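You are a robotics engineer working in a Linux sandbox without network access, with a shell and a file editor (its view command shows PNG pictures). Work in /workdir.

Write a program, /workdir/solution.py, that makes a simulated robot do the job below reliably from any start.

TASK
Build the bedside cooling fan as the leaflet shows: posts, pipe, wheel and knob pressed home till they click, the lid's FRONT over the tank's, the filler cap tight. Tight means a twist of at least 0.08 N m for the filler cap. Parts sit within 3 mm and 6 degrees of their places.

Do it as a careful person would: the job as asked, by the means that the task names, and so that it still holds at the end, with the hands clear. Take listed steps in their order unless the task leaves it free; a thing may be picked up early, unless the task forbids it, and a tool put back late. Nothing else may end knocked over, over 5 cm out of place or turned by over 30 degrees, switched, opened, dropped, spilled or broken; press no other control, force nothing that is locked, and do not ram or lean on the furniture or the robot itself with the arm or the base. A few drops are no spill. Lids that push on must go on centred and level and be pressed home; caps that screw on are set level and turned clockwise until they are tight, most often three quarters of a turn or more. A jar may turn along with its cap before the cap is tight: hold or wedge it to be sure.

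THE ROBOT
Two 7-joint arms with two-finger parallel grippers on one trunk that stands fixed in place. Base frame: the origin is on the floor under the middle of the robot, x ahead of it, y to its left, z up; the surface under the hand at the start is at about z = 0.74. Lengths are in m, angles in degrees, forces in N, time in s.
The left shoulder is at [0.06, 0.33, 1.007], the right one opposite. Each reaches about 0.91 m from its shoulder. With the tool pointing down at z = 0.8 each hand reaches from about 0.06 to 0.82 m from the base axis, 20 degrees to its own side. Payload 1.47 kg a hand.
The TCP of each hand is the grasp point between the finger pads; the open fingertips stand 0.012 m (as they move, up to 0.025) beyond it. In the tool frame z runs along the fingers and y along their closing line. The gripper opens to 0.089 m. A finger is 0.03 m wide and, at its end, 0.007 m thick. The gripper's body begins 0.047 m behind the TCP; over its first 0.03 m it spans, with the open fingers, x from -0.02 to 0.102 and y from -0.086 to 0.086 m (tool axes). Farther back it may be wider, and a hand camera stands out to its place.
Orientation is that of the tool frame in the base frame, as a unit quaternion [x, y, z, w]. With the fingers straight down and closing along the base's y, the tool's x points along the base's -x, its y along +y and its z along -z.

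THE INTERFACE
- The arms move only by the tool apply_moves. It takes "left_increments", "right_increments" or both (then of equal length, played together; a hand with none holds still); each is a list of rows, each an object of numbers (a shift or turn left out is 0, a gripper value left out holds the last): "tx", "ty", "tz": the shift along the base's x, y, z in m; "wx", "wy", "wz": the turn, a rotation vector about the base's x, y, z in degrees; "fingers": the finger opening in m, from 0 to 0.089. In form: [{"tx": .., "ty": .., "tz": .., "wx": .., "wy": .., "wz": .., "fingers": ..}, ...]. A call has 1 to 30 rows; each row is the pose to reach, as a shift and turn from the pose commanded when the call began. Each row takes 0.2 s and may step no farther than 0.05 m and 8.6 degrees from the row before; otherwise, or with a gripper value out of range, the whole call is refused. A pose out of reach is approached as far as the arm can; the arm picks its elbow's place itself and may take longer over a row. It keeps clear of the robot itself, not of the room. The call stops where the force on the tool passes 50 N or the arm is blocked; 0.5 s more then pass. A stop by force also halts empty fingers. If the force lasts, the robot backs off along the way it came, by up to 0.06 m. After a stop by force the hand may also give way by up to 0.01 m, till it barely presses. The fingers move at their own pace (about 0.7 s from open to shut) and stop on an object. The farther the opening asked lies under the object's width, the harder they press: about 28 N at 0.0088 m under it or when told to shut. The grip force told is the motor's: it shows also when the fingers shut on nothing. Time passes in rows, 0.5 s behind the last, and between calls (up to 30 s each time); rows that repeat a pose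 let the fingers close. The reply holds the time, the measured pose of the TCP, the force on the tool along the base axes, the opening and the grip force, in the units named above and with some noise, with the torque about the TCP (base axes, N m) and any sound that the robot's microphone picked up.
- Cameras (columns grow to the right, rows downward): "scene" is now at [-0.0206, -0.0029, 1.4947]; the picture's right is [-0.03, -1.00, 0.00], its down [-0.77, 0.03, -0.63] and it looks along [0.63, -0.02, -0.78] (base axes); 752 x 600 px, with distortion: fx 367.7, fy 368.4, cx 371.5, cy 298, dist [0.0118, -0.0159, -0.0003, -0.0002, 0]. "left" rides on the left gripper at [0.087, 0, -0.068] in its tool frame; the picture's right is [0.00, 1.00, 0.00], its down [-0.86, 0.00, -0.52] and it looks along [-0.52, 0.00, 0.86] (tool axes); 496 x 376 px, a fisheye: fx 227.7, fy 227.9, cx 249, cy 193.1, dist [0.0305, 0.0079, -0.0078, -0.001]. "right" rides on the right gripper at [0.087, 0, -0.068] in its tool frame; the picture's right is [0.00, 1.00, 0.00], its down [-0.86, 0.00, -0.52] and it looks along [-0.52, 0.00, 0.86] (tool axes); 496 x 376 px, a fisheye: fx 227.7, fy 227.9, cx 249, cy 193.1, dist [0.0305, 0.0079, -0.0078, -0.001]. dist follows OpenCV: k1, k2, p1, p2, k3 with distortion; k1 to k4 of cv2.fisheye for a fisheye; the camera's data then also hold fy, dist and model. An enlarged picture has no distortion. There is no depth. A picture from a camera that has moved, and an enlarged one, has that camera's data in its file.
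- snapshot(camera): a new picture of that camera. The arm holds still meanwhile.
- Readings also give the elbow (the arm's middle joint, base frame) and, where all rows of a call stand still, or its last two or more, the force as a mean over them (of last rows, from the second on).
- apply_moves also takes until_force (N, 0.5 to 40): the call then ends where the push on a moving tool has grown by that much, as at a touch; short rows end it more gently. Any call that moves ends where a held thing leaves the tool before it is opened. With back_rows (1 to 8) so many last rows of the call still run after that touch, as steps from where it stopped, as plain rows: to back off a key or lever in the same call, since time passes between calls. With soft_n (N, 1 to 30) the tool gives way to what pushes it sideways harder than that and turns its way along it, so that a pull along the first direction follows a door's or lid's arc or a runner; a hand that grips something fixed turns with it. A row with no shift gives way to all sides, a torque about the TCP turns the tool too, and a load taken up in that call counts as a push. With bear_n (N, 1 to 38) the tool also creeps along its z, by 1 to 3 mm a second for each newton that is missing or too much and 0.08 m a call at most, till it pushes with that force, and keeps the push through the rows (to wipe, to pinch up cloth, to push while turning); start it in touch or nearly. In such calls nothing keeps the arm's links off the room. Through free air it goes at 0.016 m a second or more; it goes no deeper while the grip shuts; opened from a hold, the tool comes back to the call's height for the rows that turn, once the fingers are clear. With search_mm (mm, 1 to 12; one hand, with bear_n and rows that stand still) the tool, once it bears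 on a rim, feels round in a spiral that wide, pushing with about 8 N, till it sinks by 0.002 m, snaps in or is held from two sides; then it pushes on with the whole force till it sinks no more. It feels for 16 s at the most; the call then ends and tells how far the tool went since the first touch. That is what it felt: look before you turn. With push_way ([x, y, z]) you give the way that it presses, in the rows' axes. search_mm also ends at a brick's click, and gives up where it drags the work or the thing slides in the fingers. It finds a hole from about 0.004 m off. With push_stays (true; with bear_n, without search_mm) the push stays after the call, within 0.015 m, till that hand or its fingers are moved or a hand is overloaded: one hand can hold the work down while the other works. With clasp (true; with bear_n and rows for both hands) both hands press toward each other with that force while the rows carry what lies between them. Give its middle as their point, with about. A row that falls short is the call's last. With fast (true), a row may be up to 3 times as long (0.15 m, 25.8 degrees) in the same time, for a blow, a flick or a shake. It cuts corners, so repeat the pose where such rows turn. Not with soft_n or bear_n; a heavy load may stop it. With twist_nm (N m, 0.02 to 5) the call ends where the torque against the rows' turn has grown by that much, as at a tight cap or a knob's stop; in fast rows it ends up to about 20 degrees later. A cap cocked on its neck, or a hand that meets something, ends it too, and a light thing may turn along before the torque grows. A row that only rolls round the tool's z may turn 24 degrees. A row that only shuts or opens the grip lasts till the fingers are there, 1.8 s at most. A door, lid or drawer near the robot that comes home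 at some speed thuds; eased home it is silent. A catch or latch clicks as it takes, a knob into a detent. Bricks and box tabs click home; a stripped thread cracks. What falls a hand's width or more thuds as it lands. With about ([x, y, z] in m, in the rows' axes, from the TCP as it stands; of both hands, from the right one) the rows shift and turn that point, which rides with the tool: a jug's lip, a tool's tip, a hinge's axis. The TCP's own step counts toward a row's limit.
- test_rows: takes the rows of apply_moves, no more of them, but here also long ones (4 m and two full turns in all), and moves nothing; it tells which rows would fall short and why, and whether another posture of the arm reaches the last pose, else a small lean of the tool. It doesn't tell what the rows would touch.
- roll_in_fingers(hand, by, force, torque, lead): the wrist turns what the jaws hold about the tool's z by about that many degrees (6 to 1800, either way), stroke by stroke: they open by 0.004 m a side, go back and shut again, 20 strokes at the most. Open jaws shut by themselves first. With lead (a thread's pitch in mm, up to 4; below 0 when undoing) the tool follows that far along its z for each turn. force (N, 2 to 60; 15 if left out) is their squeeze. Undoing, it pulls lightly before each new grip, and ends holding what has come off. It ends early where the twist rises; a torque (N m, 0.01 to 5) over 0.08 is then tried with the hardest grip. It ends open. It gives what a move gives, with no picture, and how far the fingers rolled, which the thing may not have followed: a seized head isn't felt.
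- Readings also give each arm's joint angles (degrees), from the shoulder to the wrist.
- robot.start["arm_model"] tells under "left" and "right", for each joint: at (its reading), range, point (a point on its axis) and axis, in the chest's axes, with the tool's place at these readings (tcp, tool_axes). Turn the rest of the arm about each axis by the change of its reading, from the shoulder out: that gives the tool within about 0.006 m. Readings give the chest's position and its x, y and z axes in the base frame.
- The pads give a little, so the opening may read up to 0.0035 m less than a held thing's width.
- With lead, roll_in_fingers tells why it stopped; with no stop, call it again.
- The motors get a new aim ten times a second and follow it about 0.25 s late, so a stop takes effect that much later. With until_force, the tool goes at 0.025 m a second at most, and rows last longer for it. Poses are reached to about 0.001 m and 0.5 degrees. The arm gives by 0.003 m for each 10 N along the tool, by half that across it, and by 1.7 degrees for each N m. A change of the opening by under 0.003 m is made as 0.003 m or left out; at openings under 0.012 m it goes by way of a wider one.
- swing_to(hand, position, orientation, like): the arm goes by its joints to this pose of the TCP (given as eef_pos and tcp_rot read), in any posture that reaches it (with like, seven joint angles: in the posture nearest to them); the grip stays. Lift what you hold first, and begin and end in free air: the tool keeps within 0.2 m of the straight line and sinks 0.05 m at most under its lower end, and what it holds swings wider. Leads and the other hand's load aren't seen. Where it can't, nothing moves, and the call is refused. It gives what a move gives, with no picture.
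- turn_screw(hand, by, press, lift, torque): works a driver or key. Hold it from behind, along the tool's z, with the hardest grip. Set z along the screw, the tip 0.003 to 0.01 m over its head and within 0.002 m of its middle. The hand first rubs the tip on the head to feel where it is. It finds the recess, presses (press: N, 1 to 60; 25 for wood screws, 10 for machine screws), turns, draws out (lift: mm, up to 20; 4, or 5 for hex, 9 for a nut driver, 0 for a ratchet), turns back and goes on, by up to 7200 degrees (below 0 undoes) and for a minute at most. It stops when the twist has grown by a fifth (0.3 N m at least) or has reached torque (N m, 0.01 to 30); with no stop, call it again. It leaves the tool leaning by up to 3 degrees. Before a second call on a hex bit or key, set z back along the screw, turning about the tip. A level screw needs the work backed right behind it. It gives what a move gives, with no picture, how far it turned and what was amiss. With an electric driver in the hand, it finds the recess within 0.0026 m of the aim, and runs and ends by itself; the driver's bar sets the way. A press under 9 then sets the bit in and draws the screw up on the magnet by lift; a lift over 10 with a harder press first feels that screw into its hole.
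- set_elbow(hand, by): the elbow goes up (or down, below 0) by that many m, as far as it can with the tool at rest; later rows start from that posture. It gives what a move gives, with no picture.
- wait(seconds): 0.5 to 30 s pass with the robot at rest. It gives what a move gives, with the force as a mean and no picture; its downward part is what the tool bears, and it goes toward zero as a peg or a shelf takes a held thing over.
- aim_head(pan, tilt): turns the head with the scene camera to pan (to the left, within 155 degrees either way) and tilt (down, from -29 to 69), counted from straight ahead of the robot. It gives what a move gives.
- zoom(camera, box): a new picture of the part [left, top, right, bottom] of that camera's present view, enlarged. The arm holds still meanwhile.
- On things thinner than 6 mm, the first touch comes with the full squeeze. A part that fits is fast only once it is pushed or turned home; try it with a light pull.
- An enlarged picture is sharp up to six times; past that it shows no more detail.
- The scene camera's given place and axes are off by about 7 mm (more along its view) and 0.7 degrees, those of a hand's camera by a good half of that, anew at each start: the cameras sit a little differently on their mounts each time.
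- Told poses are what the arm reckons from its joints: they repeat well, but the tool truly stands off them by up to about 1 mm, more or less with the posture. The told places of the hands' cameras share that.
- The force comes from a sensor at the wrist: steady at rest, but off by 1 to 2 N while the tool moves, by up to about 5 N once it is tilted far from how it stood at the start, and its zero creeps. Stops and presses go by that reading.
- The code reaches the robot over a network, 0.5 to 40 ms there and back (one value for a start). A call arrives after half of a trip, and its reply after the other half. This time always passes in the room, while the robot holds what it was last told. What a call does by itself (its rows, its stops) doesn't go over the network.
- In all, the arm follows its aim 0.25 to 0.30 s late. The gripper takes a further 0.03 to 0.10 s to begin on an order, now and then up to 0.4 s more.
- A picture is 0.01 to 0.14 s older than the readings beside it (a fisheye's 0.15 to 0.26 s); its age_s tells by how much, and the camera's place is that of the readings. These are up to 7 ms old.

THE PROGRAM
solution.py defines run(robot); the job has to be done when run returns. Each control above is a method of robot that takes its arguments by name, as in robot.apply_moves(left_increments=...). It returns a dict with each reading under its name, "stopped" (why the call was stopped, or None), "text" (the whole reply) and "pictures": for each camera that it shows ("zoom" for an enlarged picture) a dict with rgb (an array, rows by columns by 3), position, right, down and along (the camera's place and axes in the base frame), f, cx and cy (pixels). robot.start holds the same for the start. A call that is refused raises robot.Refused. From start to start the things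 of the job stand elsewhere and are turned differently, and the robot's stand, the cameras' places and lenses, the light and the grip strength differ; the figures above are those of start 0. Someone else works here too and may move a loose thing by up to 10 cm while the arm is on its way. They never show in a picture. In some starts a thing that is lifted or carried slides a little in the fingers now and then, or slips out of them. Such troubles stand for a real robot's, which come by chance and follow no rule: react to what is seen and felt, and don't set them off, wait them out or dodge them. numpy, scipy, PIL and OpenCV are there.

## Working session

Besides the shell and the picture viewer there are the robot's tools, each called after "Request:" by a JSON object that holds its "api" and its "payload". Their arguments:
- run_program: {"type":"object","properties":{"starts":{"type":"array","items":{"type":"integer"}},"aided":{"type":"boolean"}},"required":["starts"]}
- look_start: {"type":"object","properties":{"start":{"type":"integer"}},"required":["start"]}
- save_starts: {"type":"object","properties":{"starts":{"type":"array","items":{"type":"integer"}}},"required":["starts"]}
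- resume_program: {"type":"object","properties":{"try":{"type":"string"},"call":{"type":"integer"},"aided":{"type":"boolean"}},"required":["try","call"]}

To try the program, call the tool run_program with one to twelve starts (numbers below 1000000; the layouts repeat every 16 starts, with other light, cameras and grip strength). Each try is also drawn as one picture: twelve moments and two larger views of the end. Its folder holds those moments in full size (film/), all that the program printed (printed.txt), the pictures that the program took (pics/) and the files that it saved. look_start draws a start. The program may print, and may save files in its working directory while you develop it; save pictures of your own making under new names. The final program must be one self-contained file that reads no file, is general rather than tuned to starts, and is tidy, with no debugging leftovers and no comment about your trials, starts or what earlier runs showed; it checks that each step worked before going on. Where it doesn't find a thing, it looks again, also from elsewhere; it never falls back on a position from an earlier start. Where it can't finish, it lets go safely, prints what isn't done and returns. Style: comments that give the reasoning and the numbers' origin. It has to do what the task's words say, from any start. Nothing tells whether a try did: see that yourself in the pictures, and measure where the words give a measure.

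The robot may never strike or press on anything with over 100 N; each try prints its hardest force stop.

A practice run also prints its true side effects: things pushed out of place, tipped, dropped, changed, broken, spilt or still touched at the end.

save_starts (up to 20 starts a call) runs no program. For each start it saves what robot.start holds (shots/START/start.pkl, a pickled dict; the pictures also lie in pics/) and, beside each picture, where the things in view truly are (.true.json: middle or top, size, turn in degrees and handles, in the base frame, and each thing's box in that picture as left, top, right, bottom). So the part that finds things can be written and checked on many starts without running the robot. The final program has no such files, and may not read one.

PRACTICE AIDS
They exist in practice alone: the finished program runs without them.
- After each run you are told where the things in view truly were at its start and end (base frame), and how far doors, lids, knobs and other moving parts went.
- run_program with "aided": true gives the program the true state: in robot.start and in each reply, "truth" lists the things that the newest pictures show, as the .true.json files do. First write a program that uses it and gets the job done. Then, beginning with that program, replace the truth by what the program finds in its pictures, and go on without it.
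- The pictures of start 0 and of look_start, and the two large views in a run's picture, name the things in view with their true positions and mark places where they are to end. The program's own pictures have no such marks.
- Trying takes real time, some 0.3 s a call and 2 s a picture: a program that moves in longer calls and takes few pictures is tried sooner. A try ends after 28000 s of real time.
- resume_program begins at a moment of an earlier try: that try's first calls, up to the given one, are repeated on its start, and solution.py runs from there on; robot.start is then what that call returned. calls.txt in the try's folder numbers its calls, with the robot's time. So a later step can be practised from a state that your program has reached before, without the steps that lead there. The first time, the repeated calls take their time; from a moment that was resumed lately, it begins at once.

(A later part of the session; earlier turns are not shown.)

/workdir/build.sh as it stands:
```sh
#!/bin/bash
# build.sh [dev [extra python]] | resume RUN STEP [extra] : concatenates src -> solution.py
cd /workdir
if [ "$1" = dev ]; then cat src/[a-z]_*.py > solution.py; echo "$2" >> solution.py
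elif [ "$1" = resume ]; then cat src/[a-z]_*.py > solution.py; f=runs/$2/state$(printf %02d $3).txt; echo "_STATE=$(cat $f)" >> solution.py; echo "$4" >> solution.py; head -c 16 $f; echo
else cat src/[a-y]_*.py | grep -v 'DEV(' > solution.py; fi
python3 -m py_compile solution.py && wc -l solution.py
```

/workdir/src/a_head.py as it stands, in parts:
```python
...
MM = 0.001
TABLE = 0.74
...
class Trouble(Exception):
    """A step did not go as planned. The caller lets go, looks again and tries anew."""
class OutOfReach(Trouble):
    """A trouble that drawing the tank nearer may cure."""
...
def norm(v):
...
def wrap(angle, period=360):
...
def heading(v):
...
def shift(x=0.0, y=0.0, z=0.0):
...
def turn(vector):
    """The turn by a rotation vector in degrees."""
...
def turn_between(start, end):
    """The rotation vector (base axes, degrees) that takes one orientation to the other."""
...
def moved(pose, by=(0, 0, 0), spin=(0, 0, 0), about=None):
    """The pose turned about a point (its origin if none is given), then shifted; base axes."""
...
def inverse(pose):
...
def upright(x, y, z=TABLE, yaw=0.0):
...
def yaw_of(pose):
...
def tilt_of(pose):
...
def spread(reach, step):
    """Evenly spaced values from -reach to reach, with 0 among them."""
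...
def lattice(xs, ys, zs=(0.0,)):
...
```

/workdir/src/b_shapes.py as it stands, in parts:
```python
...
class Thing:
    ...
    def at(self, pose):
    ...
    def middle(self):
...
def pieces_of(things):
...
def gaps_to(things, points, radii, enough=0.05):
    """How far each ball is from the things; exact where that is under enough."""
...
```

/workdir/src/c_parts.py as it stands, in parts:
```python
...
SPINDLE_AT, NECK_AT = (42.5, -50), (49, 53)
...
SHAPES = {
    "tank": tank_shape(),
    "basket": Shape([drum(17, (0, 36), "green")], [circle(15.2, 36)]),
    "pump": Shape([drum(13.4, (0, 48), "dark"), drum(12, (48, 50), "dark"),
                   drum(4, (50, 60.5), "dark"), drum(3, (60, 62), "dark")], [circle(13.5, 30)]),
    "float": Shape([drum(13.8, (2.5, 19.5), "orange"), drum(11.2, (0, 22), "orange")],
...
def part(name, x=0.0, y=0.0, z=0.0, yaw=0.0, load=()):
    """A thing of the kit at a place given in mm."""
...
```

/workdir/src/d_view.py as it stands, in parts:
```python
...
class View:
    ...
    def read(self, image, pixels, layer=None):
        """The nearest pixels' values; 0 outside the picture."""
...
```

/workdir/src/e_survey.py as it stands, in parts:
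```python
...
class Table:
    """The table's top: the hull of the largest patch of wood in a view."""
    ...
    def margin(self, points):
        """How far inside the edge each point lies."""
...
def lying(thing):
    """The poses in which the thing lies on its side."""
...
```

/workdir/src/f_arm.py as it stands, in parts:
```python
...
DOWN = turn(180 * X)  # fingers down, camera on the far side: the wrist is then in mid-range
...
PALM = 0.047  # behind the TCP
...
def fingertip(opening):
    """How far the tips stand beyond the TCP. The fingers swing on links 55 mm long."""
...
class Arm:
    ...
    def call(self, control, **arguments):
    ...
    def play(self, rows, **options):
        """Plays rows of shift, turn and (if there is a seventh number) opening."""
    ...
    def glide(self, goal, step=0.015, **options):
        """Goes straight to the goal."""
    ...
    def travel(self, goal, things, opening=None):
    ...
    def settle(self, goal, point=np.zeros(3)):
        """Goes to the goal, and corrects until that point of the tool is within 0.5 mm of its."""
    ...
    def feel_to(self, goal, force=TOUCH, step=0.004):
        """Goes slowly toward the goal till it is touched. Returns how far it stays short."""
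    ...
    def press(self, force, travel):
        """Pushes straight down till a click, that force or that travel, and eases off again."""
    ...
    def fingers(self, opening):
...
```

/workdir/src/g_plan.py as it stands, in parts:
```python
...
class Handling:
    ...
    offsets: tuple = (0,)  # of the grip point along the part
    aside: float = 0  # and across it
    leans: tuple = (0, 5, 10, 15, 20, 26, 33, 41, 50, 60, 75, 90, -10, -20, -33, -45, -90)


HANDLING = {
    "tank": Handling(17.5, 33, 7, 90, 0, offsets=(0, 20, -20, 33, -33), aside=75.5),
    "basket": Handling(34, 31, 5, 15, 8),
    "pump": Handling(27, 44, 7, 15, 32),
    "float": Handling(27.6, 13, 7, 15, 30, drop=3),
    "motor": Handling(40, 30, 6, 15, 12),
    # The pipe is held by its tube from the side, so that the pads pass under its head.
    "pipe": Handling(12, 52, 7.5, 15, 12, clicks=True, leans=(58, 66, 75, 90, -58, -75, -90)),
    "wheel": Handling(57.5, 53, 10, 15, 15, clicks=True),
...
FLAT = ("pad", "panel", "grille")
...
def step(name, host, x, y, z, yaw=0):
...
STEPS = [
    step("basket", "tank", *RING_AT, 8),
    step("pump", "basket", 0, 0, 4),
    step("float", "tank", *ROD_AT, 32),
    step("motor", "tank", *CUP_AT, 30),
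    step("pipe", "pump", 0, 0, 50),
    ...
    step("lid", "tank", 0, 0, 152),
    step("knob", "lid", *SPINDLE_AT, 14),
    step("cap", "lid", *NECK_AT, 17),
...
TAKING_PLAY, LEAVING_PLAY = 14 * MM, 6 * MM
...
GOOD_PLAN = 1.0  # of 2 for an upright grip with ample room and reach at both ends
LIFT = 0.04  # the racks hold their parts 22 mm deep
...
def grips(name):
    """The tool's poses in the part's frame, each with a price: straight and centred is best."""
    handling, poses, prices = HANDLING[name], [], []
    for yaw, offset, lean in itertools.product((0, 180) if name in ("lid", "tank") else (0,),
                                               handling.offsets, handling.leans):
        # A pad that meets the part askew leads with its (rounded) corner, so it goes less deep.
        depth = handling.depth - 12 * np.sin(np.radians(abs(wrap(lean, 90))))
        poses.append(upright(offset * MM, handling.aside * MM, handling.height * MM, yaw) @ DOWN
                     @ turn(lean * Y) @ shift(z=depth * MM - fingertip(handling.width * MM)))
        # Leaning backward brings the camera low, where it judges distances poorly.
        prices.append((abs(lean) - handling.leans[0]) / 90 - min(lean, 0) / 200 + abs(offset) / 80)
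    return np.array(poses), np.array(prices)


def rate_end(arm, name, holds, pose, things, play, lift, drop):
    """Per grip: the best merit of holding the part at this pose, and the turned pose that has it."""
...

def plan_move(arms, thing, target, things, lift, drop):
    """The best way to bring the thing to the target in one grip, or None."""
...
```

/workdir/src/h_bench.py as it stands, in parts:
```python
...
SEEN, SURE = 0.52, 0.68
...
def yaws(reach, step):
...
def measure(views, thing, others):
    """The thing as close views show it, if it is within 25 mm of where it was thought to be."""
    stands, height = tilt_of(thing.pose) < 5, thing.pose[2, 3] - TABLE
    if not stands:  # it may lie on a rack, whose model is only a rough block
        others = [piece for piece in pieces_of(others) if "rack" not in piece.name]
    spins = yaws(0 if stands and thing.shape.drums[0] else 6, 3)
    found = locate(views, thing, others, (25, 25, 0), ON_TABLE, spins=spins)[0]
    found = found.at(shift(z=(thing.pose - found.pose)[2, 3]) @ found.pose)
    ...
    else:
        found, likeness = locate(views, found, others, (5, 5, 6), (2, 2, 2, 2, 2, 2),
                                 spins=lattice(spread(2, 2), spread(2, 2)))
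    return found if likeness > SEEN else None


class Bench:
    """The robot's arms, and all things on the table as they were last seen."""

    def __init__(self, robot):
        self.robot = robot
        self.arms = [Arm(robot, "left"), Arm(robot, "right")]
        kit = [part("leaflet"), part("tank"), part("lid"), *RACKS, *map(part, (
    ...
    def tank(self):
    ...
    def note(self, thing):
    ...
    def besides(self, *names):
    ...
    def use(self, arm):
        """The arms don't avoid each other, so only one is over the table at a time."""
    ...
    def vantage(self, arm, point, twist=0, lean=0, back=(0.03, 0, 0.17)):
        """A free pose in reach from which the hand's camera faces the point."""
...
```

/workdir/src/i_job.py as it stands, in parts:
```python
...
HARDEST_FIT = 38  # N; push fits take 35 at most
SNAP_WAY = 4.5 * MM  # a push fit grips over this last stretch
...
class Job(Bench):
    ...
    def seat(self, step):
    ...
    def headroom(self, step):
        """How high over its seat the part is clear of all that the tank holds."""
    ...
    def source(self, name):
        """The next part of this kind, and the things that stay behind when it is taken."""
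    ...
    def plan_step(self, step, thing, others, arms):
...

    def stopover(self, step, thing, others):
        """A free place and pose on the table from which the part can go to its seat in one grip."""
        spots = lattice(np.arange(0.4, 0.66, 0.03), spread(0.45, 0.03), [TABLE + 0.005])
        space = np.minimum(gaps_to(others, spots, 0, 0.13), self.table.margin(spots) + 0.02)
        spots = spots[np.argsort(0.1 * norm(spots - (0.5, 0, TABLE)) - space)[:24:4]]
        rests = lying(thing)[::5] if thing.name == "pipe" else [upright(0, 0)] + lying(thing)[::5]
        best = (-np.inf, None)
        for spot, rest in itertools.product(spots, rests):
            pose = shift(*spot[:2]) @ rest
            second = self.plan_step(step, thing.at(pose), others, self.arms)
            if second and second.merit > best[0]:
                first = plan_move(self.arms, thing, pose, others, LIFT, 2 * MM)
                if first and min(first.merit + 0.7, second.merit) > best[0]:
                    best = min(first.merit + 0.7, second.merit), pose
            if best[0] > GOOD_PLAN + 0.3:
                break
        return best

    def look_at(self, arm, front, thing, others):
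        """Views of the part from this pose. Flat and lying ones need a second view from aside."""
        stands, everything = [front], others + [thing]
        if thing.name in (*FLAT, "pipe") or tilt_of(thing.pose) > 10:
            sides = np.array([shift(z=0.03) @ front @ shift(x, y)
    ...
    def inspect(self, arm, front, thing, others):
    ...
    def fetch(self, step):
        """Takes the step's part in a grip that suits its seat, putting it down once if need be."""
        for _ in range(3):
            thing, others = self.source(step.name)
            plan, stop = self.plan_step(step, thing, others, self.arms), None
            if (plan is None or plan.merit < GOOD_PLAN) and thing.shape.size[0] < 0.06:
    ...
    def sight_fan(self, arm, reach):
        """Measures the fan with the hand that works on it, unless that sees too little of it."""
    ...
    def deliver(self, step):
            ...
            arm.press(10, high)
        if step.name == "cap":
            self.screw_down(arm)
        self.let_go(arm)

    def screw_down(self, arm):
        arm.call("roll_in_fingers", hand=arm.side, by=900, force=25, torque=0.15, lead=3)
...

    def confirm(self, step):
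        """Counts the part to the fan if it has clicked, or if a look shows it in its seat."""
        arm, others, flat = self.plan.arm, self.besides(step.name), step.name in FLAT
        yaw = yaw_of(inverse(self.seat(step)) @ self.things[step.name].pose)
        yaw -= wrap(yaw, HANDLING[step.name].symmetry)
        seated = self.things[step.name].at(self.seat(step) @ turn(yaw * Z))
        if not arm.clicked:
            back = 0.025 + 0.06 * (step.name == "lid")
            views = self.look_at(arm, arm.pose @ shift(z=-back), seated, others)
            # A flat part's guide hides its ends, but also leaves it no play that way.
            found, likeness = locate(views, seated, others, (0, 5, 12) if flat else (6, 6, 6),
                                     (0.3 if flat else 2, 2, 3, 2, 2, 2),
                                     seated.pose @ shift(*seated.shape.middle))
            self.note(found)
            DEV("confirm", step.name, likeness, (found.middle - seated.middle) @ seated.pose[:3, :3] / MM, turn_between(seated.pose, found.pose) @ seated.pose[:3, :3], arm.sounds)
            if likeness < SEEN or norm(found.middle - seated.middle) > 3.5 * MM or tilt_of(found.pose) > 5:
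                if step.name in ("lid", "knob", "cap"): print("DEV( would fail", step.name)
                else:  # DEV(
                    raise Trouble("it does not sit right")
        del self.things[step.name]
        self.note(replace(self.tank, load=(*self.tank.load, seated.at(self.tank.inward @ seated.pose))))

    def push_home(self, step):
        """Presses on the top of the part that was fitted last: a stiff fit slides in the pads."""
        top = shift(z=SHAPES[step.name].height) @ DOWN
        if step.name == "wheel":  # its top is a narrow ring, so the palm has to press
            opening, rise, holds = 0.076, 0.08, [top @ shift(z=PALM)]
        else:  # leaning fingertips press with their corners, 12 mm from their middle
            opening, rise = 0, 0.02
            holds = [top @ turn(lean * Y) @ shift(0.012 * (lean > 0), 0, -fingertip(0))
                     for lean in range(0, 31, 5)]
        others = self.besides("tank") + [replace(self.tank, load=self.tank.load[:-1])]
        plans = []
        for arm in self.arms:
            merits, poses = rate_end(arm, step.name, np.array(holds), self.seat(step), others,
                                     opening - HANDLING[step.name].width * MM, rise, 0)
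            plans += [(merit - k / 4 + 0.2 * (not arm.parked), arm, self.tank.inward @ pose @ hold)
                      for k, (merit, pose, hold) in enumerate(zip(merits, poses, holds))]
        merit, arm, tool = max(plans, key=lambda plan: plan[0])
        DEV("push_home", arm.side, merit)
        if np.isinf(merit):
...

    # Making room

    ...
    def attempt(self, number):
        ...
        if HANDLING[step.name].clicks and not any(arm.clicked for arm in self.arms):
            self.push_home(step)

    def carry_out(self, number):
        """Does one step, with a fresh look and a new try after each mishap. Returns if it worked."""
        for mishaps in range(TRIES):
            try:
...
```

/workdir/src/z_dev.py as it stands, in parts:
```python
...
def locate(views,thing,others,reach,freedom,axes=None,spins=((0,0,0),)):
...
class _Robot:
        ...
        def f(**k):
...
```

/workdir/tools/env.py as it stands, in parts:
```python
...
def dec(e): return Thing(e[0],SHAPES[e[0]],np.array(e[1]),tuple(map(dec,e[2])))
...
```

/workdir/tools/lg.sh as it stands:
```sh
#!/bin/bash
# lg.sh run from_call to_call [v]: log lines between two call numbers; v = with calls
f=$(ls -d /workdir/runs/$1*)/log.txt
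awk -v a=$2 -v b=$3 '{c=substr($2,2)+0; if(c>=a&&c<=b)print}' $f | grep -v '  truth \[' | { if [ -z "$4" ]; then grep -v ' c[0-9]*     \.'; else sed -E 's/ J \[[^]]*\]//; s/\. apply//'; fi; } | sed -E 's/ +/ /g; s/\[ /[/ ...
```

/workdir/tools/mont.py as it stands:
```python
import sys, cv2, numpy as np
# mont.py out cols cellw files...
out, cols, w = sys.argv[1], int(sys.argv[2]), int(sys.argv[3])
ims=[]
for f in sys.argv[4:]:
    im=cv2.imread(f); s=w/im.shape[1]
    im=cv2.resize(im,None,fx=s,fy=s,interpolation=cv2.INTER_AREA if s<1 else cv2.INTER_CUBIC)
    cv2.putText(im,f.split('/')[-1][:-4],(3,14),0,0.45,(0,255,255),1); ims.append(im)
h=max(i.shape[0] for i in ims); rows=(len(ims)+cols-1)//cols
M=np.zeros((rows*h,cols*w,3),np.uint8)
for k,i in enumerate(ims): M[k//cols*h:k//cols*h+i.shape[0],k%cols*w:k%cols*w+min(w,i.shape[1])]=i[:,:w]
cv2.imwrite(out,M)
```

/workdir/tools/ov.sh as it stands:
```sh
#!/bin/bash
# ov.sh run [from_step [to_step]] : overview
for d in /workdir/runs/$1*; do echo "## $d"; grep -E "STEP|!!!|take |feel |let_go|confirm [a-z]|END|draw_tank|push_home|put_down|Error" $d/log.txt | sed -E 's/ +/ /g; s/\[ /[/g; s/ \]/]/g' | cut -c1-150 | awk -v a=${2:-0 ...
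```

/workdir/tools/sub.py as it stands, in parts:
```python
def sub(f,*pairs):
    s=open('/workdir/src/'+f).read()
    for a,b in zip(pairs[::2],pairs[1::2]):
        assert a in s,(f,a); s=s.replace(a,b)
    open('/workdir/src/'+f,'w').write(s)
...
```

```bash
cd /workdir
ls runs/016_start28 | grep -v '^v[0-9]' | tr '\n' ' '; grep -A30 '\. roll_' runs/016_start28/log.txt | grep -E 'stopped|rolled|strokes' | cut -c1-300 | tail -2; tools/lg.sh 016_start21 135 148 v; cat tools/t11.py | head -30
```

```text
calls.txt film film.png fits.pkl log.txt pics printed.txt solution.py state01.txt state02.txt state03.txt state04.txt state05.txt state06.txt state07.txt state08.txt state09.txt state10.txt state11.txt state12.txt state13.txt state14.txt state15.txt state16.txt state17.txt state18.txt state19.txt 1240.3 c743     . roll_ r 0  [560.7   5.3 935.8] F [0.6, -0.5, -0.5] T [0.08, 0.08, 0.01] w 49.70 J [23 28 13 86 -6 67  4] t at the wrist rose to the torque asked for {'fingers rolled': 713.0, 'strokes': 7}
 236.4 c135 locate#43 motor (25, 25, 0) L 0.75 [0.84 0.66] d [-5.24 0.66 0.41] [0. -0.02 0.] at [755.93 -134.05 740.41] 0.1s
 236.4 c135 locate#44 motor (4, 4, 0) L 0.75 [0.84 0.66] d [-0.03 -0. 0.04] [0. -0. 0.] at [755.9 -134.05 740.04] 0.1s
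 236.4 c135 take motor right merit 1.81 lean 15.00 [-5.46 0. 50.38]
 238.0 c136 r 3 [733.7 -140.9 857.8] F [0.2, -0.8, -0.1] T [0.11, 0.02, 0.03] w 53.70 
 238.9 c137 r 2 [739. -138.6 833.6] F [-0.3, -0.8, 0.0] T [0.12, -0.05, 0.03] w 53.70 
 241.9 c138 r 12 u [750.4 -135.3 790.7] F [-0.2, -0.7, 0.2] T [0.09, -0.02, 0.02] w 53.70 
 242.6 c139 r 1 [750.4 -135.2 789.8] F [-0.1, -0.6, -0.1] T [0.09, -0.02, 0.02] w 53.70 
 243.5 c140 r 1 [750.9 -135.3 790.] F [-0.8, -0.7, 0.0] T [0.09, -0.05, 0.03] w 39.40 
 245.0 c141 r 5 [750.6 -135.4 830.5] F [0.0, -0.6, -0.3] T [0.08, -0.01, 0.02] w 32.00 
 245.0 c141 !!! TROUBLE it has slipped out of the fingers
 245.0 c141 back_off
 245.4 c142 r 5 [750.4 -135.5 830.3] F [0.0, -0.6, 0.2] T [0.09, 0.01, 0.02] w 0.00 in row 1 (right hand): the held thing left the tool 
 245.4 c142 survey
 249.3 c143 r 17 [634.4 -349.4 1100.1] F [0.0, -0.3, -0.4] T [0.05, -0.01, 0.0] w 0.00 
 253.0 c144 r 16 [331.6 -558.7 1099.9] F [-0.2, -0.7, -0.3] T [0.11, -0.03, 0.0] w 0.00 
 253.8 c145 . swing r 0 [332. -558.6 1099.8] F [-0.3, -0.7, -0.3] T [0.11, -0.05, 0.0] w 0.00 
 253.8 c148 locate#45 leaflet (12, 12, 0) L 0.84 [0.9 0.79] d [0.16 -0.06 -0.01] [0.01 0. -0.03] at [832.02 -43.65 740.59] 0.3s
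 253.8 c148 locate#46 tank (12, 12, 0) L 0.73 [0.72 0.74] d [0.46 0.41 0.31] [-0.1 -0.12 0.12] at [575.16 -63.92 740.42] 0.1s
 253.8 c148 locate#47 lid (12, 12, 0) L 0.80 [0.8 0.79] d [0.95 -0.63 0.18] [-0.05 -0.05 0.17] at [646.16 -381.86 740.18] 0.0s
 253.8 c148 locate#48 post rack (12, 12, 0) L 0.79 [0.78 0.8] d [-1.46 -0.34 -0.95] [-0.38 -0.21 -0.2] at [442.62 292.22 739.02] 0.1s
 253.8 c148 locate#49 pad rack (12, 12, 0) L 0.80 [0.69 0.91] d [-1.5 -0.12 -0.24] [0. -0.06 0.04] at [559.97 339.91 739.76] 0.1s
 253.8 c148 locate#50 panel rack (12, 12, 0) L 0.74 [0.64 0.84] d [-0.37 0.08 -0.23] [-0.12 0.01 0.04] at [601.1 148.1 739.77] 0.1s
 253.8 c148 locate#51 knob (12, 12, 0) L 0.81 [0.73 0.89] d [0.15 -0.09 0.02] [0. 0. 0.] at [422.59 -404.34 740.02] 0.0s
 253.8 c148 locate#52 cap (12, 12, 0) L 0.82 [0.74 0.9] d [0.33 -0.25 0.02] [-0.01 -0.01 -0.] at [461.93 -351.99 740.02] 0.0s
 253.8 c148 locate#53 wheel (12, 12, 0) L 0.76 [0.81 0.71] d [-0.05 0.03 -0.04] [-0.02 0.02 0.] at [689.36 -210.63 739.96] 0.0s
 253.8 c148 locate#54 motor (12, 12, 0) L 0.25 [0.26 0.25] d [-9.62 11.14 -0.35] [-0.01 -0.01 0.01] at [746.28 -122.91 739.69] 0.0s
 253.8 c148 find motor 1 0.54 [704.24 -92.05 739.73]
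 253.8 c148 find motor 45 0.81 [712.13 -93.33 759.87]
 253.8 c148 locate#55 pipe (12, 12, 0) L 0.75 [0.67 0.83] d [0.02 -0.02 0.02] [0.01 -0. 0.15] at [423.83 30.65 748.12] 0.0s
 253.8 c148 find pipe 1 0.39 [387.16 100.31 739.7]
 253.8 c148 find pipe 45 0.76 [423.79 30.67 747.96]
 253.8 c148 !!! TROUBLE no grip suits both its place and its seat
 253.8 c148 back_off
 253.8 c148 survey
from env import *
def world(d):
    L=pickle.load(open(glob.glob(f'runs/00[78]_start{d}')[0]+'/log.pkl','rb')); T=from_truth(L[-1]['truth'][0])
    F=dict(pickle.load(open(f'tmp/found{d}.pkl','rb'))); R={r.name:r for r in RACKS}
    c=(T.pose-F['tank'])[:3,3]*(1,1,0); W={}
    for n,P in F.items():
        P=moved(P,c)
        if n not in('pipe','leaflet'): P=upright(*P[:2,3],yaw=yaw_of(P))
        W[n]=(R.get(n) or part(n)).at(P)
    return W
if __name__=='__main__':
  class R: start={}
  arms=[Arm(R,'left'),Arm(R,'right')]
  for d in (17,18,19,20,21,23,24,25,28,29,30):
    W=world(d); o=[]; t0=time.time()
    for st in STEPS[:6]:
        t=W.pop(st.name); host=[p for p in W['tank'].pieces if p.name==st.host][0]; tgt=host.pose@st.seat; h=HANDLING[st.name]
        p=plan_move(arms,t,tgt,list(W.values()),(h.entry+25)*MM,h.drop*MM)
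        o.append(st.name+(' NONE' if p is None else ' %s %.0f %.2f'%(p.arm.side[0],np.degrees(np.arctan2(p.grip[0,2],-p.grip[2,2])),p.merit)))
        W['tank']=replace(W['tank'],load=W['tank'].load+(t.at(W['tank'].inward@tgt),))
    print(d,', '.join(o),'%.1fs'%(time.time()-t0))
```

```bash
cd /workdir && tools/ov.sh 016_start23 2 4; ls runs/016_start23 | grep pipe | head -3; ls runs/016_start21 | grep motor; python3 tools/mont.py tmp/a.png 3 420 $(ls runs/016_start23/v*pipe.jpg | head -1) $(ls runs/016_start23/v*postrack.jpg | head -1) $(ls runs/016_start21/v*motor.jpg | tail -1)
```

```text
## /workdir/runs/016_start23

 214.4 c111  2 float real 302 | c117 take float right merit 1.91 lean 5.00 [-1.65 0. 31.86] | c123 !!! TROUBLE the fingers missed it | c132 take float right merit 1.91 lean 5.00 [-1.65 0. 31.86] | c152 feel 0 [0. 0. 0.] high 2.24 | c152 let_go float [-0.27 -0.14 2.24]  | c157 confirm float 0.76800627 [0.54 0.34 0.47] [0.11 0.04 0.]  | 
 304.5 c157  3 motor real 403 | c160 take motor right merit 1.99 lean 0.00 [0. 0. 47.99] | c181 feel 0 [0. 0. 0.] high 1.86 | c184 let_go motor [0.07 -0.34 1.86]  | c189 confirm motor 0.85392153 [-0.73 0.32 1.45] [-0.01 0.14 -0.]  | 
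 344.7 c189  4 pipe real 452 | c189 !!! TROUBLE no grip suits both its place and its seat | c196 draw_tank_near | c203 take tank left merit 0.60 lean 0.00 [-75.5 0. 51.1] | c210 let_go tank  | c218 !!! TROUBLE no grip suits both its place and its seat | c221 draw_tank_near | c224 !!! TROUBLE no grip suits both its place and its seat | c227 draw_tank_near | c230 !!! TROUBLE no grip suits both its place and its seat | c233 draw_tank_near | c236 !!! TROUBLE no grip suits both its place and its seat | c239 draw_tank_near | c242 !!! TROUBLE no grip suits both its place and its seat | c242 END real 1027 | 
v049_pipe.jpg
v073_pipe.jpg
v083_pipe.jpg
v043_motor.jpg
v044_motor.jpg
v054_motor.jpg
v065_motor.jpg
v076_motor.jpg
v089_motor.jpg
v100_motor.jpg
v111_motor.jpg
v122_motor.jpg
v133_motor.jpg
v144_motor.jpg
v155_motor.jpg
```

View /workdir/tmp/a.png

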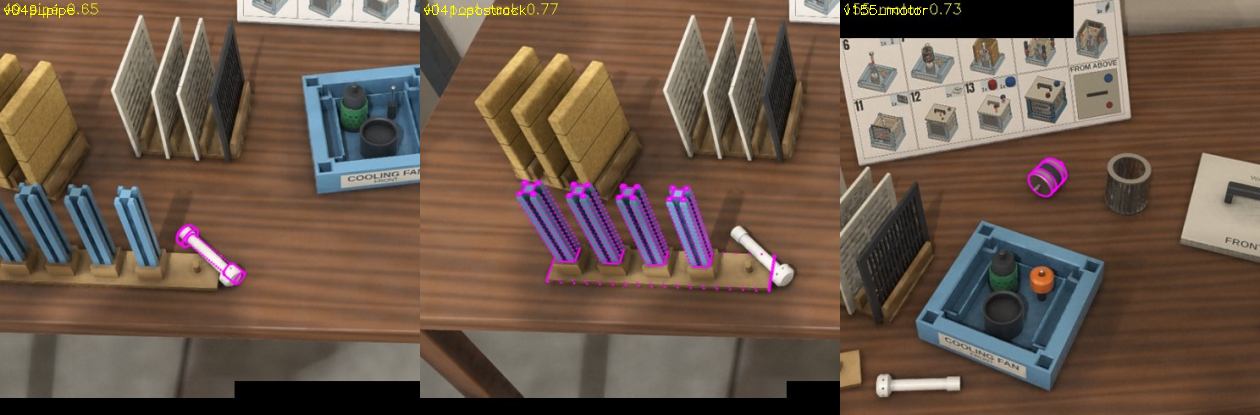

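```bash
cd /workdir && cat > /tmp/p.py <<'E'
import sys; sys.path.insert(0,'tools')
from sub import *
sub('g_plan.py','''    aside: float = 0  # and across it
''','''    aside: float = 0  # and across it
    lower: tuple = (0,)  # and downward
''',
'''clicks=True, leans=(58, 66, 75, 90, -58, -75, -90)),''','''clicks=True, lower=(0, 14),
                     leans=(58, 66, 75, 90, -58, -75, -90)),''',
'''    for yaw, offset, lean in itertools.product((0, 180) if name in ("lid", "tank") else (0,),
                                               handling.offsets, handling.leans):
        # A pad that meets the part askew leads with its (rounded) corner, so it goes less deep.
        depth = handling.depth - 12 * np.sin(np.radians(abs(wrap(lean, 90))))
        poses.append(upright(offset * MM, handling.aside * MM, handling.height * MM, yaw) @ DOWN
                     @ turn(lean * Y) @ shift(z=depth * MM - fingertip(handling.width * MM)))
''','''    for yaw, offset, lower, lean in itertools.product(
            (0, 180) if name in ("lid", "tank") else (0,),
            handling.offsets, handling.lower, handling.leans):
        # From the side the tips must stay clear of the table that the part may lie on. A pad
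        # that meets the part askew leads with its (rounded) corner, so it goes less deep.
        depth = handling.depth if abs(lean) < 35 else min(handling.depth, 6.5)
        depth -= 12 * np.sin(np.radians(abs(wrap(lean, 90))))
        poses.append(upright(offset * MM, handling.aside * MM, (handling.height - lower) * MM, yaw)
                     @ DOWN @ turn(lean * Y) @ shift(z=depth * MM - fingertip(handling.width * MM)))
''','''/ 200 + abs(offset) / 80)''','''/ 200
                      + (abs(offset) + lower) / 80)''',
'12, 52, 7.5, 15','12, 52, 6.5, 15',
'*SPINDLE_AT, 14)','*SPINDLE_AT, 15)',
'''def plan_move(''','''def rate_grips(arms, name, pose, things, play=TAKING_PLAY, lift=LIFT, drop=0):
    """Per arm and grip: what this pose adds to the merit of a move that begins or ends there."""
    poses, prices = grips(name)
    return np.hstack([rate_end(arm, name, poses, pose, things, play, lift, drop)[0] - prices / 2
                      for arm in arms])


def plan_move(''')
between('i_job.py','    def stopover(','    def look_at(','''    def stopover(self, step, thing, others):
        """The best place and pose on the table to take the part anew from, with its merit.

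        A lying part may need two: one to point it toward a hand, and one to stand it up.
        """
        spots = lattice(np.arange(0.4, 0.66, 0.03), spread(0.45, 0.03), [TABLE + 0.005])
        space = np.minimum(gaps_to(others, spots, 0, 0.13), self.table.margin(spots) + 0.02)
        spots = spots[np.argsort(0.1 * norm(spots - (0.5, 0, TABLE)) - space)[:30:6]]
        poses = [shift(*spot[:2]) @ rest for spot in spots for rest in [upright(0, 0)] + lying(thing)[::5]]
        stops = np.array([rate_grips(self.arms, step.name, pose, others) for pose in poses])
        here = rate_grips(self.arms, step.name, thing.pose, others)
        there = rate_grips(self.arms, step.name, self.seat(step), others, LEAVING_PLAY,
                           self.headroom(step), HANDLING[step.name].drop * MM)
        # A way is as good as its worst move; one that ends on the open table may be less good.
        first, last = (here + stops).max(1) + 0.7, (stops + there).max(1)
        onward = np.minimum((stops[:, None] + stops).max(2) + 0.7, last).max(1)
        merits = np.maximum(np.minimum(first, last) + last / 20,
                            np.minimum(first, onward) + onward / 20 - 0.5)
        DEV("stopover", merits.max(), merits.argmax(), first[merits.argmax()], last[merits.argmax()], onward[merits.argmax()])
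        return merits.max(), poses[merits.argmax()]

''')
sub('i_job.py','''putting it down once if need be."""
        for _ in range(3):
            thing, others = self.source(step.name)
''','''putting it down first if need be."""
        for _ in range(4):
            thing, others = self.source(step.name)
            if tilt_of(thing.pose) > 10:  # the head hardly tells its ends apart, or what it lies on
                arm = self.use(self.arms[int(thing.middle[1] < 0)])
                thing = self.inspect(arm, self.vantage(arm, thing.middle, back=(0, 0, 0.12)),
                                     thing, others)
                self.note(thing)
''',
'''        if step.name == "cap":
            self.screw_down(arm)
''','',
'''            self.push_home(step)

    def carry''','''            self.push_home(step)
        if step.name == "cap":
            self.screw_down(step)

    def carry''')
between('i_job.py','    def screw_down(','    # Making room','''    def confirm(self, step):
        """Counts the part to the fan if it has clicked, or if a look shows it in its seat."""
        arm, others, handling = self.plan.arm, self.besides(step.name), HANDLING[step.name]
        yaw = yaw_of(inverse(self.seat(step)) @ self.things[step.name].pose)
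        seated = self.things[step.name].at(self.seat(step) @ turn((yaw - wrap(yaw, handling.symmetry)) * Z))
        if not arm.clicked:
            # Touch tells the height better than a look does, which counts only if the part
            # was let go above its seat.
            felt = (self.things[step.name].pose - seated.pose)[2, 3]
            back = 0.025 + 0.06 * (step.name == "lid")
            views = self.look_at(arm, arm.pose @ shift(z=-back), seated, others)
            found, likeness = measure_seated(views, seated, others)
            self.note(found)
            off = found.middle - seated.middle
            DEV("confirm", step.name, float(likeness), off @ seated.pose[:3, :3] / MM, turn_between(seated.pose, found.pose) @ seated.pose[:3, :3])
            if (likeness < SEEN - 0.05 or tilt_of(found.pose) > 5
                    or max(norm(off[:2]), min(off[2], felt) - SNAP_WAY * handling.clicks) > 3.5 * MM):
                raise Trouble("it does not sit right")
        del self.things[step.name]
        self.note(replace(self.tank, load=(*self.tank.load, seated.at(self.tank.inward @ seated.pose))))

    def poise(self, step, holds, opening, rise):
        """Brings a hand over the part that was fitted last, in the first hold that suits.

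        Returns the arm and the tool's pose at the part.
        """
        others = self.besides("tank") + [replace(self.tank, load=self.tank.load[:-1])]
        plans = []
        for arm in self.arms:
            merits, poses = rate_end(arm, step.name, np.array(holds), self.seat(step), others,
                                     opening - HANDLING[step.name].width * MM, rise, 0)
            plans += [(merit - k / 4 + 0.2 * (not arm.parked), arm, self.tank.inward @ pose @ hold)
                      for k, (merit, pose, hold) in enumerate(zip(merits, poses, holds))]
        merit, arm, tool = max(plans, key=lambda plan: plan[0])
        DEV("push_home", arm.side, merit)
        if np.isinf(merit):
            raise OutOfReach("its top cannot be reached")
        self.use(arm).travel(shift(z=rise + 0.015) @ self.tank.pose @ tool, self.besides(), opening)
        self.sight_fan(arm, 6)
        arm.settle(shift(z=rise) @ self.tank.pose @ tool)
        return arm, self.tank.pose @ tool

    def push_home(self, step):
        """Presses on the part's top: a stiff fit slides in the pads."""
        top = shift(z=SHAPES[step.name].height) @ DOWN
        if step.name == "wheel":  # its top is a narrow ring, so the palm has to press
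            opening, rise, holds = 0.076, 0.08, [top @ shift(z=PALM)]
        else:  # leaning fingertips press with their corners, 12 mm from their middle
            opening, rise = 0, 0.02
            holds = [top @ turn(lean * Y) @ shift(0.012 * (lean > 0), 0, -fingertip(0))
                     for lean in range(0, 31, 5)]
        arm, tool = self.poise(step, holds, opening, rise)
        high = arm.feel_to(shift(z=-5 * MM) @ tool, step=0.002) - 5 * MM
        DEV("push_home high", high / MM)
        if not -4 * MM < high < SNAP_WAY + 4 * MM:
            raise Trouble("its top is not where it should be")
        arm.press(HARDEST_FIT + 4, 0.01)
        arm.glide(shift(z=rise + 0.015) @ tool, 0.01)
        if not arm.clicked:
            raise Trouble("it did not click")

    def screw_down(self, step):
        """Turns the cap tight. The wrist rolls about the tool's axis, so that must be the neck's."""
        arm, tool = self.poise(step, grips("cap")[0][:1], HANDLING["cap"].width * MM + TAKING_PLAY, 0.03)
        if arm.feel_to(tool) > 3 * MM:
            raise Trouble("the fingers met something on their way")
        arm.settle(tool)
        # The cap takes two turns and sinks by 4 mm. The twist is twice the least that counts as tight.
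        reply = arm.call("roll_in_fingers", hand=arm.side, by=1200, force=25, torque=0.16, lead=2.5)
        DEV("push_home roll", reply["stopped"], reply["fingers rolled"], (arm.pose - tool)[:3, 3] / MM)
        arm.fingers(0); [(arm.play([[0, 0, 0, 0, 0, -2]] * 3)) for _ in range(1)]; arm.play([[0, 0, 0, 0, 0, 1]])  # DEV(
        arm.fingers(HANDLING["cap"].width * MM + TAKING_PLAY)
        arm.glide(shift(z=0.05) @ arm.pose, 0.01)
        if "torque asked" not in (reply["stopped"] or ""):
            raise Trouble(f"it is not tight ({reply['stopped'] or 'it turns freely'})")

''')
sub('h_bench.py','''    stands, height = tilt_of(thing.pose) < 5, thing.pose[2, 3] - TABLE
    if not stands:  # it may lie on a rack, whose model is only a rough block
        others = [piece for piece in pieces_of(others) if "rack" not in piece.name]
    spins = yaws(0 if stands and thing.shape.drums[0] else 6, 3)
''','''    guesses = [thing]
    if tilt_of(thing.pose) > 10:  # it may lie the other way round, or on a rack (a rough model)
        guesses.append(thing.at(moved(thing.pose, spin=180 * Z, about=thing.middle)))
        others = [piece for piece in pieces_of(others) if "rack" not in piece.name]
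    found, likeness = max((measure_from(views, guess, others) for guess in guesses), key=lambda f: f[1])
    return found if likeness > SEEN else None


def measure_from(views, thing, others):
    stands, height = tilt_of(thing.pose) < 5, thing.pose[2, 3] - TABLE
    spins = yaws(0 if stands and thing.shape.drums[0] else 6, 3)
''','''lattice(spread(2, 2), spread(2, 2)))
    return found if likeness > SEEN else None
''','''lattice(spread(2, 2), spread(2, 2)))
    return found, likeness


def measure_seated(views, thing, others):
    """Like measure_from, for a part in its seat. That hides a flat part's ends, but fixes them too."""
    flat = thing.name in FLAT
    return locate(views, thing, others, (0, 5, 12) if flat else (6, 6, 6),
                  (0.3 if flat else 2, 2, 2, 2, 2, 2), thing.pose @ shift(*thing.shape.middle))
''')
E
python3 /tmp/p.py && cat >> tools/env.py <<'E'
def DEV(*a): print('   DEV',*['%.2f'%v if isinstance(v,float) else v for v in a])
def load_job(run,k):
    class R: start={}
    S=eval(open(f'/workdir/runs/{run}/state{k:02d}.txt').read()); s=Job(R)
    s.things={e[0]:dec(e) for e in S['things']}; s.missing={}
    s.table=Table.__new__(Table); s.table.sides=np.array(S['table']); return s
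E
cat > tools/t15.py <<'E'
from env import *
def chain(J,k):
    st=STEPS[k]
    for _ in range(4):
        t0=time.time(); thing,others=J.source(st.name); p=J.plan_step(st,thing,others,J.arms)
        print('  at',thing.middle,'tilt %.0f head %.0f'%(tilt_of(thing.pose),heading(thing.pose[:3,2])),'direct',p and round(p.merit,2))
        if p and p.merit>GOOD_PLAN: return
        m,pose=J.stopover(st,thing,others)
        if not m>(p.merit+.3 if p else -np.inf): return
        q=plan_move(J.arms,thing,pose,others,LIFT,2*MM); print('   move',q.arm.side,round(q.merit,2),'lean %.0f'%np.degrees(np.arctan2(q.grip[2,0],-q.grip[2,2])),'%.1fs'%(time.time()-t0)); J.things={o.name:o for o in others}; J.note(thing.at(q.target))
def lay(J,n,x,y,yaw,dz=0):
    t=part(n); J.note(t.at(shift(x,y,dz)@lying(t)[int(yaw%360/8)]))
J=load_job('016_start23',4); t=J.things['pipe']; J.note(t.at(moved(t.pose,(.449,.172,.752)-t.middle,180*Z,t.middle))); print('pipe'); chain(J,4)
for yaw in (48,228):
    J=load_job('016_start21',3); lay(J,'motor',.72,-.101,yaw); print('motor'); chain(J,3)
for n,k,x,y,yaw in (('post',9,.43,.3,20),('post',9,.58,.2,100),('pump',1,.5,-.16,80),('wheel',5,.65,-.09,80),('knob',18,.42,-.3,80),('cap',19,.5,-.25,80),('float',2,.52,-.45,80)):
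    J=load_job('016_start28',k); lay(J,n,x,y,yaw); print(n); chain(J,k)
E
python3 tools/t15.py
```

```text
pipe
  at [0.45 0.17 0.75] tilt 87 head -128 direct 1.38
motor
  at [ 0.72 -0.1   0.76] tilt 90 head -42 direct None
   DEV stopover 1.38 47 1.31 1.31 2.00
   move right 0.61 lean 90 14.2s
  at [ 0.52 -0.3   0.76] tilt 90 head 150 direct 1.31
motor
  at [ 0.72 -0.1   0.76] tilt 90 head 134 direct 0.85
   DEV stopover 1.67 20 1.57 2.00 2.00
   move right 0.87 lean -45 16.2s
  at [ 0.43 -0.21  0.77] tilt 0 head 0 direct 2.0
post
  at [0.43 0.3  0.75] tilt 90 head -74 direct 0.17
   DEV stopover 1.35 1 1.54 1.29 1.70
   move left 0.87 lean 90 8.9s
  at [ 0.46 -0.12  0.75] tilt 90 head -90 direct 1.29
post
  at [0.58 0.2  0.75] tilt 90 head 6 direct None
   DEV stopover -inf 0 -inf 1.70 1.70
pump
  at [ 0.5  -0.16  0.75] tilt 90 head -10 direct 0.24
   DEV stopover 1.56 30 1.46 2.00 2.00
   move right 0.81 lean 75 16.1s
  at [0.43 0.03 0.77] tilt 0 head 0 direct 2.0
wheel
  at [ 0.65 -0.09  0.77] tilt 90 head -10 direct 0.91
   DEV stopover 1.64 30 1.54 1.85 2.00
   move right 0.85 lean 75 10.8s
  at [ 0.64 -0.45  0.77] tilt 0 head 0 direct 1.85
knob
  at [ 0.42 -0.3   0.75] tilt 90 head -10 direct 1.34
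cap
  at [ 0.5  -0.25  0.76] tilt 90 head -10 direct 1.27
float
  at [ 0.52 -0.45  0.75] tilt 90 head -10 direct 1.11
```

```bash
cd /workdir && ./build.sh dev
```

```text
1901 solution.py
```

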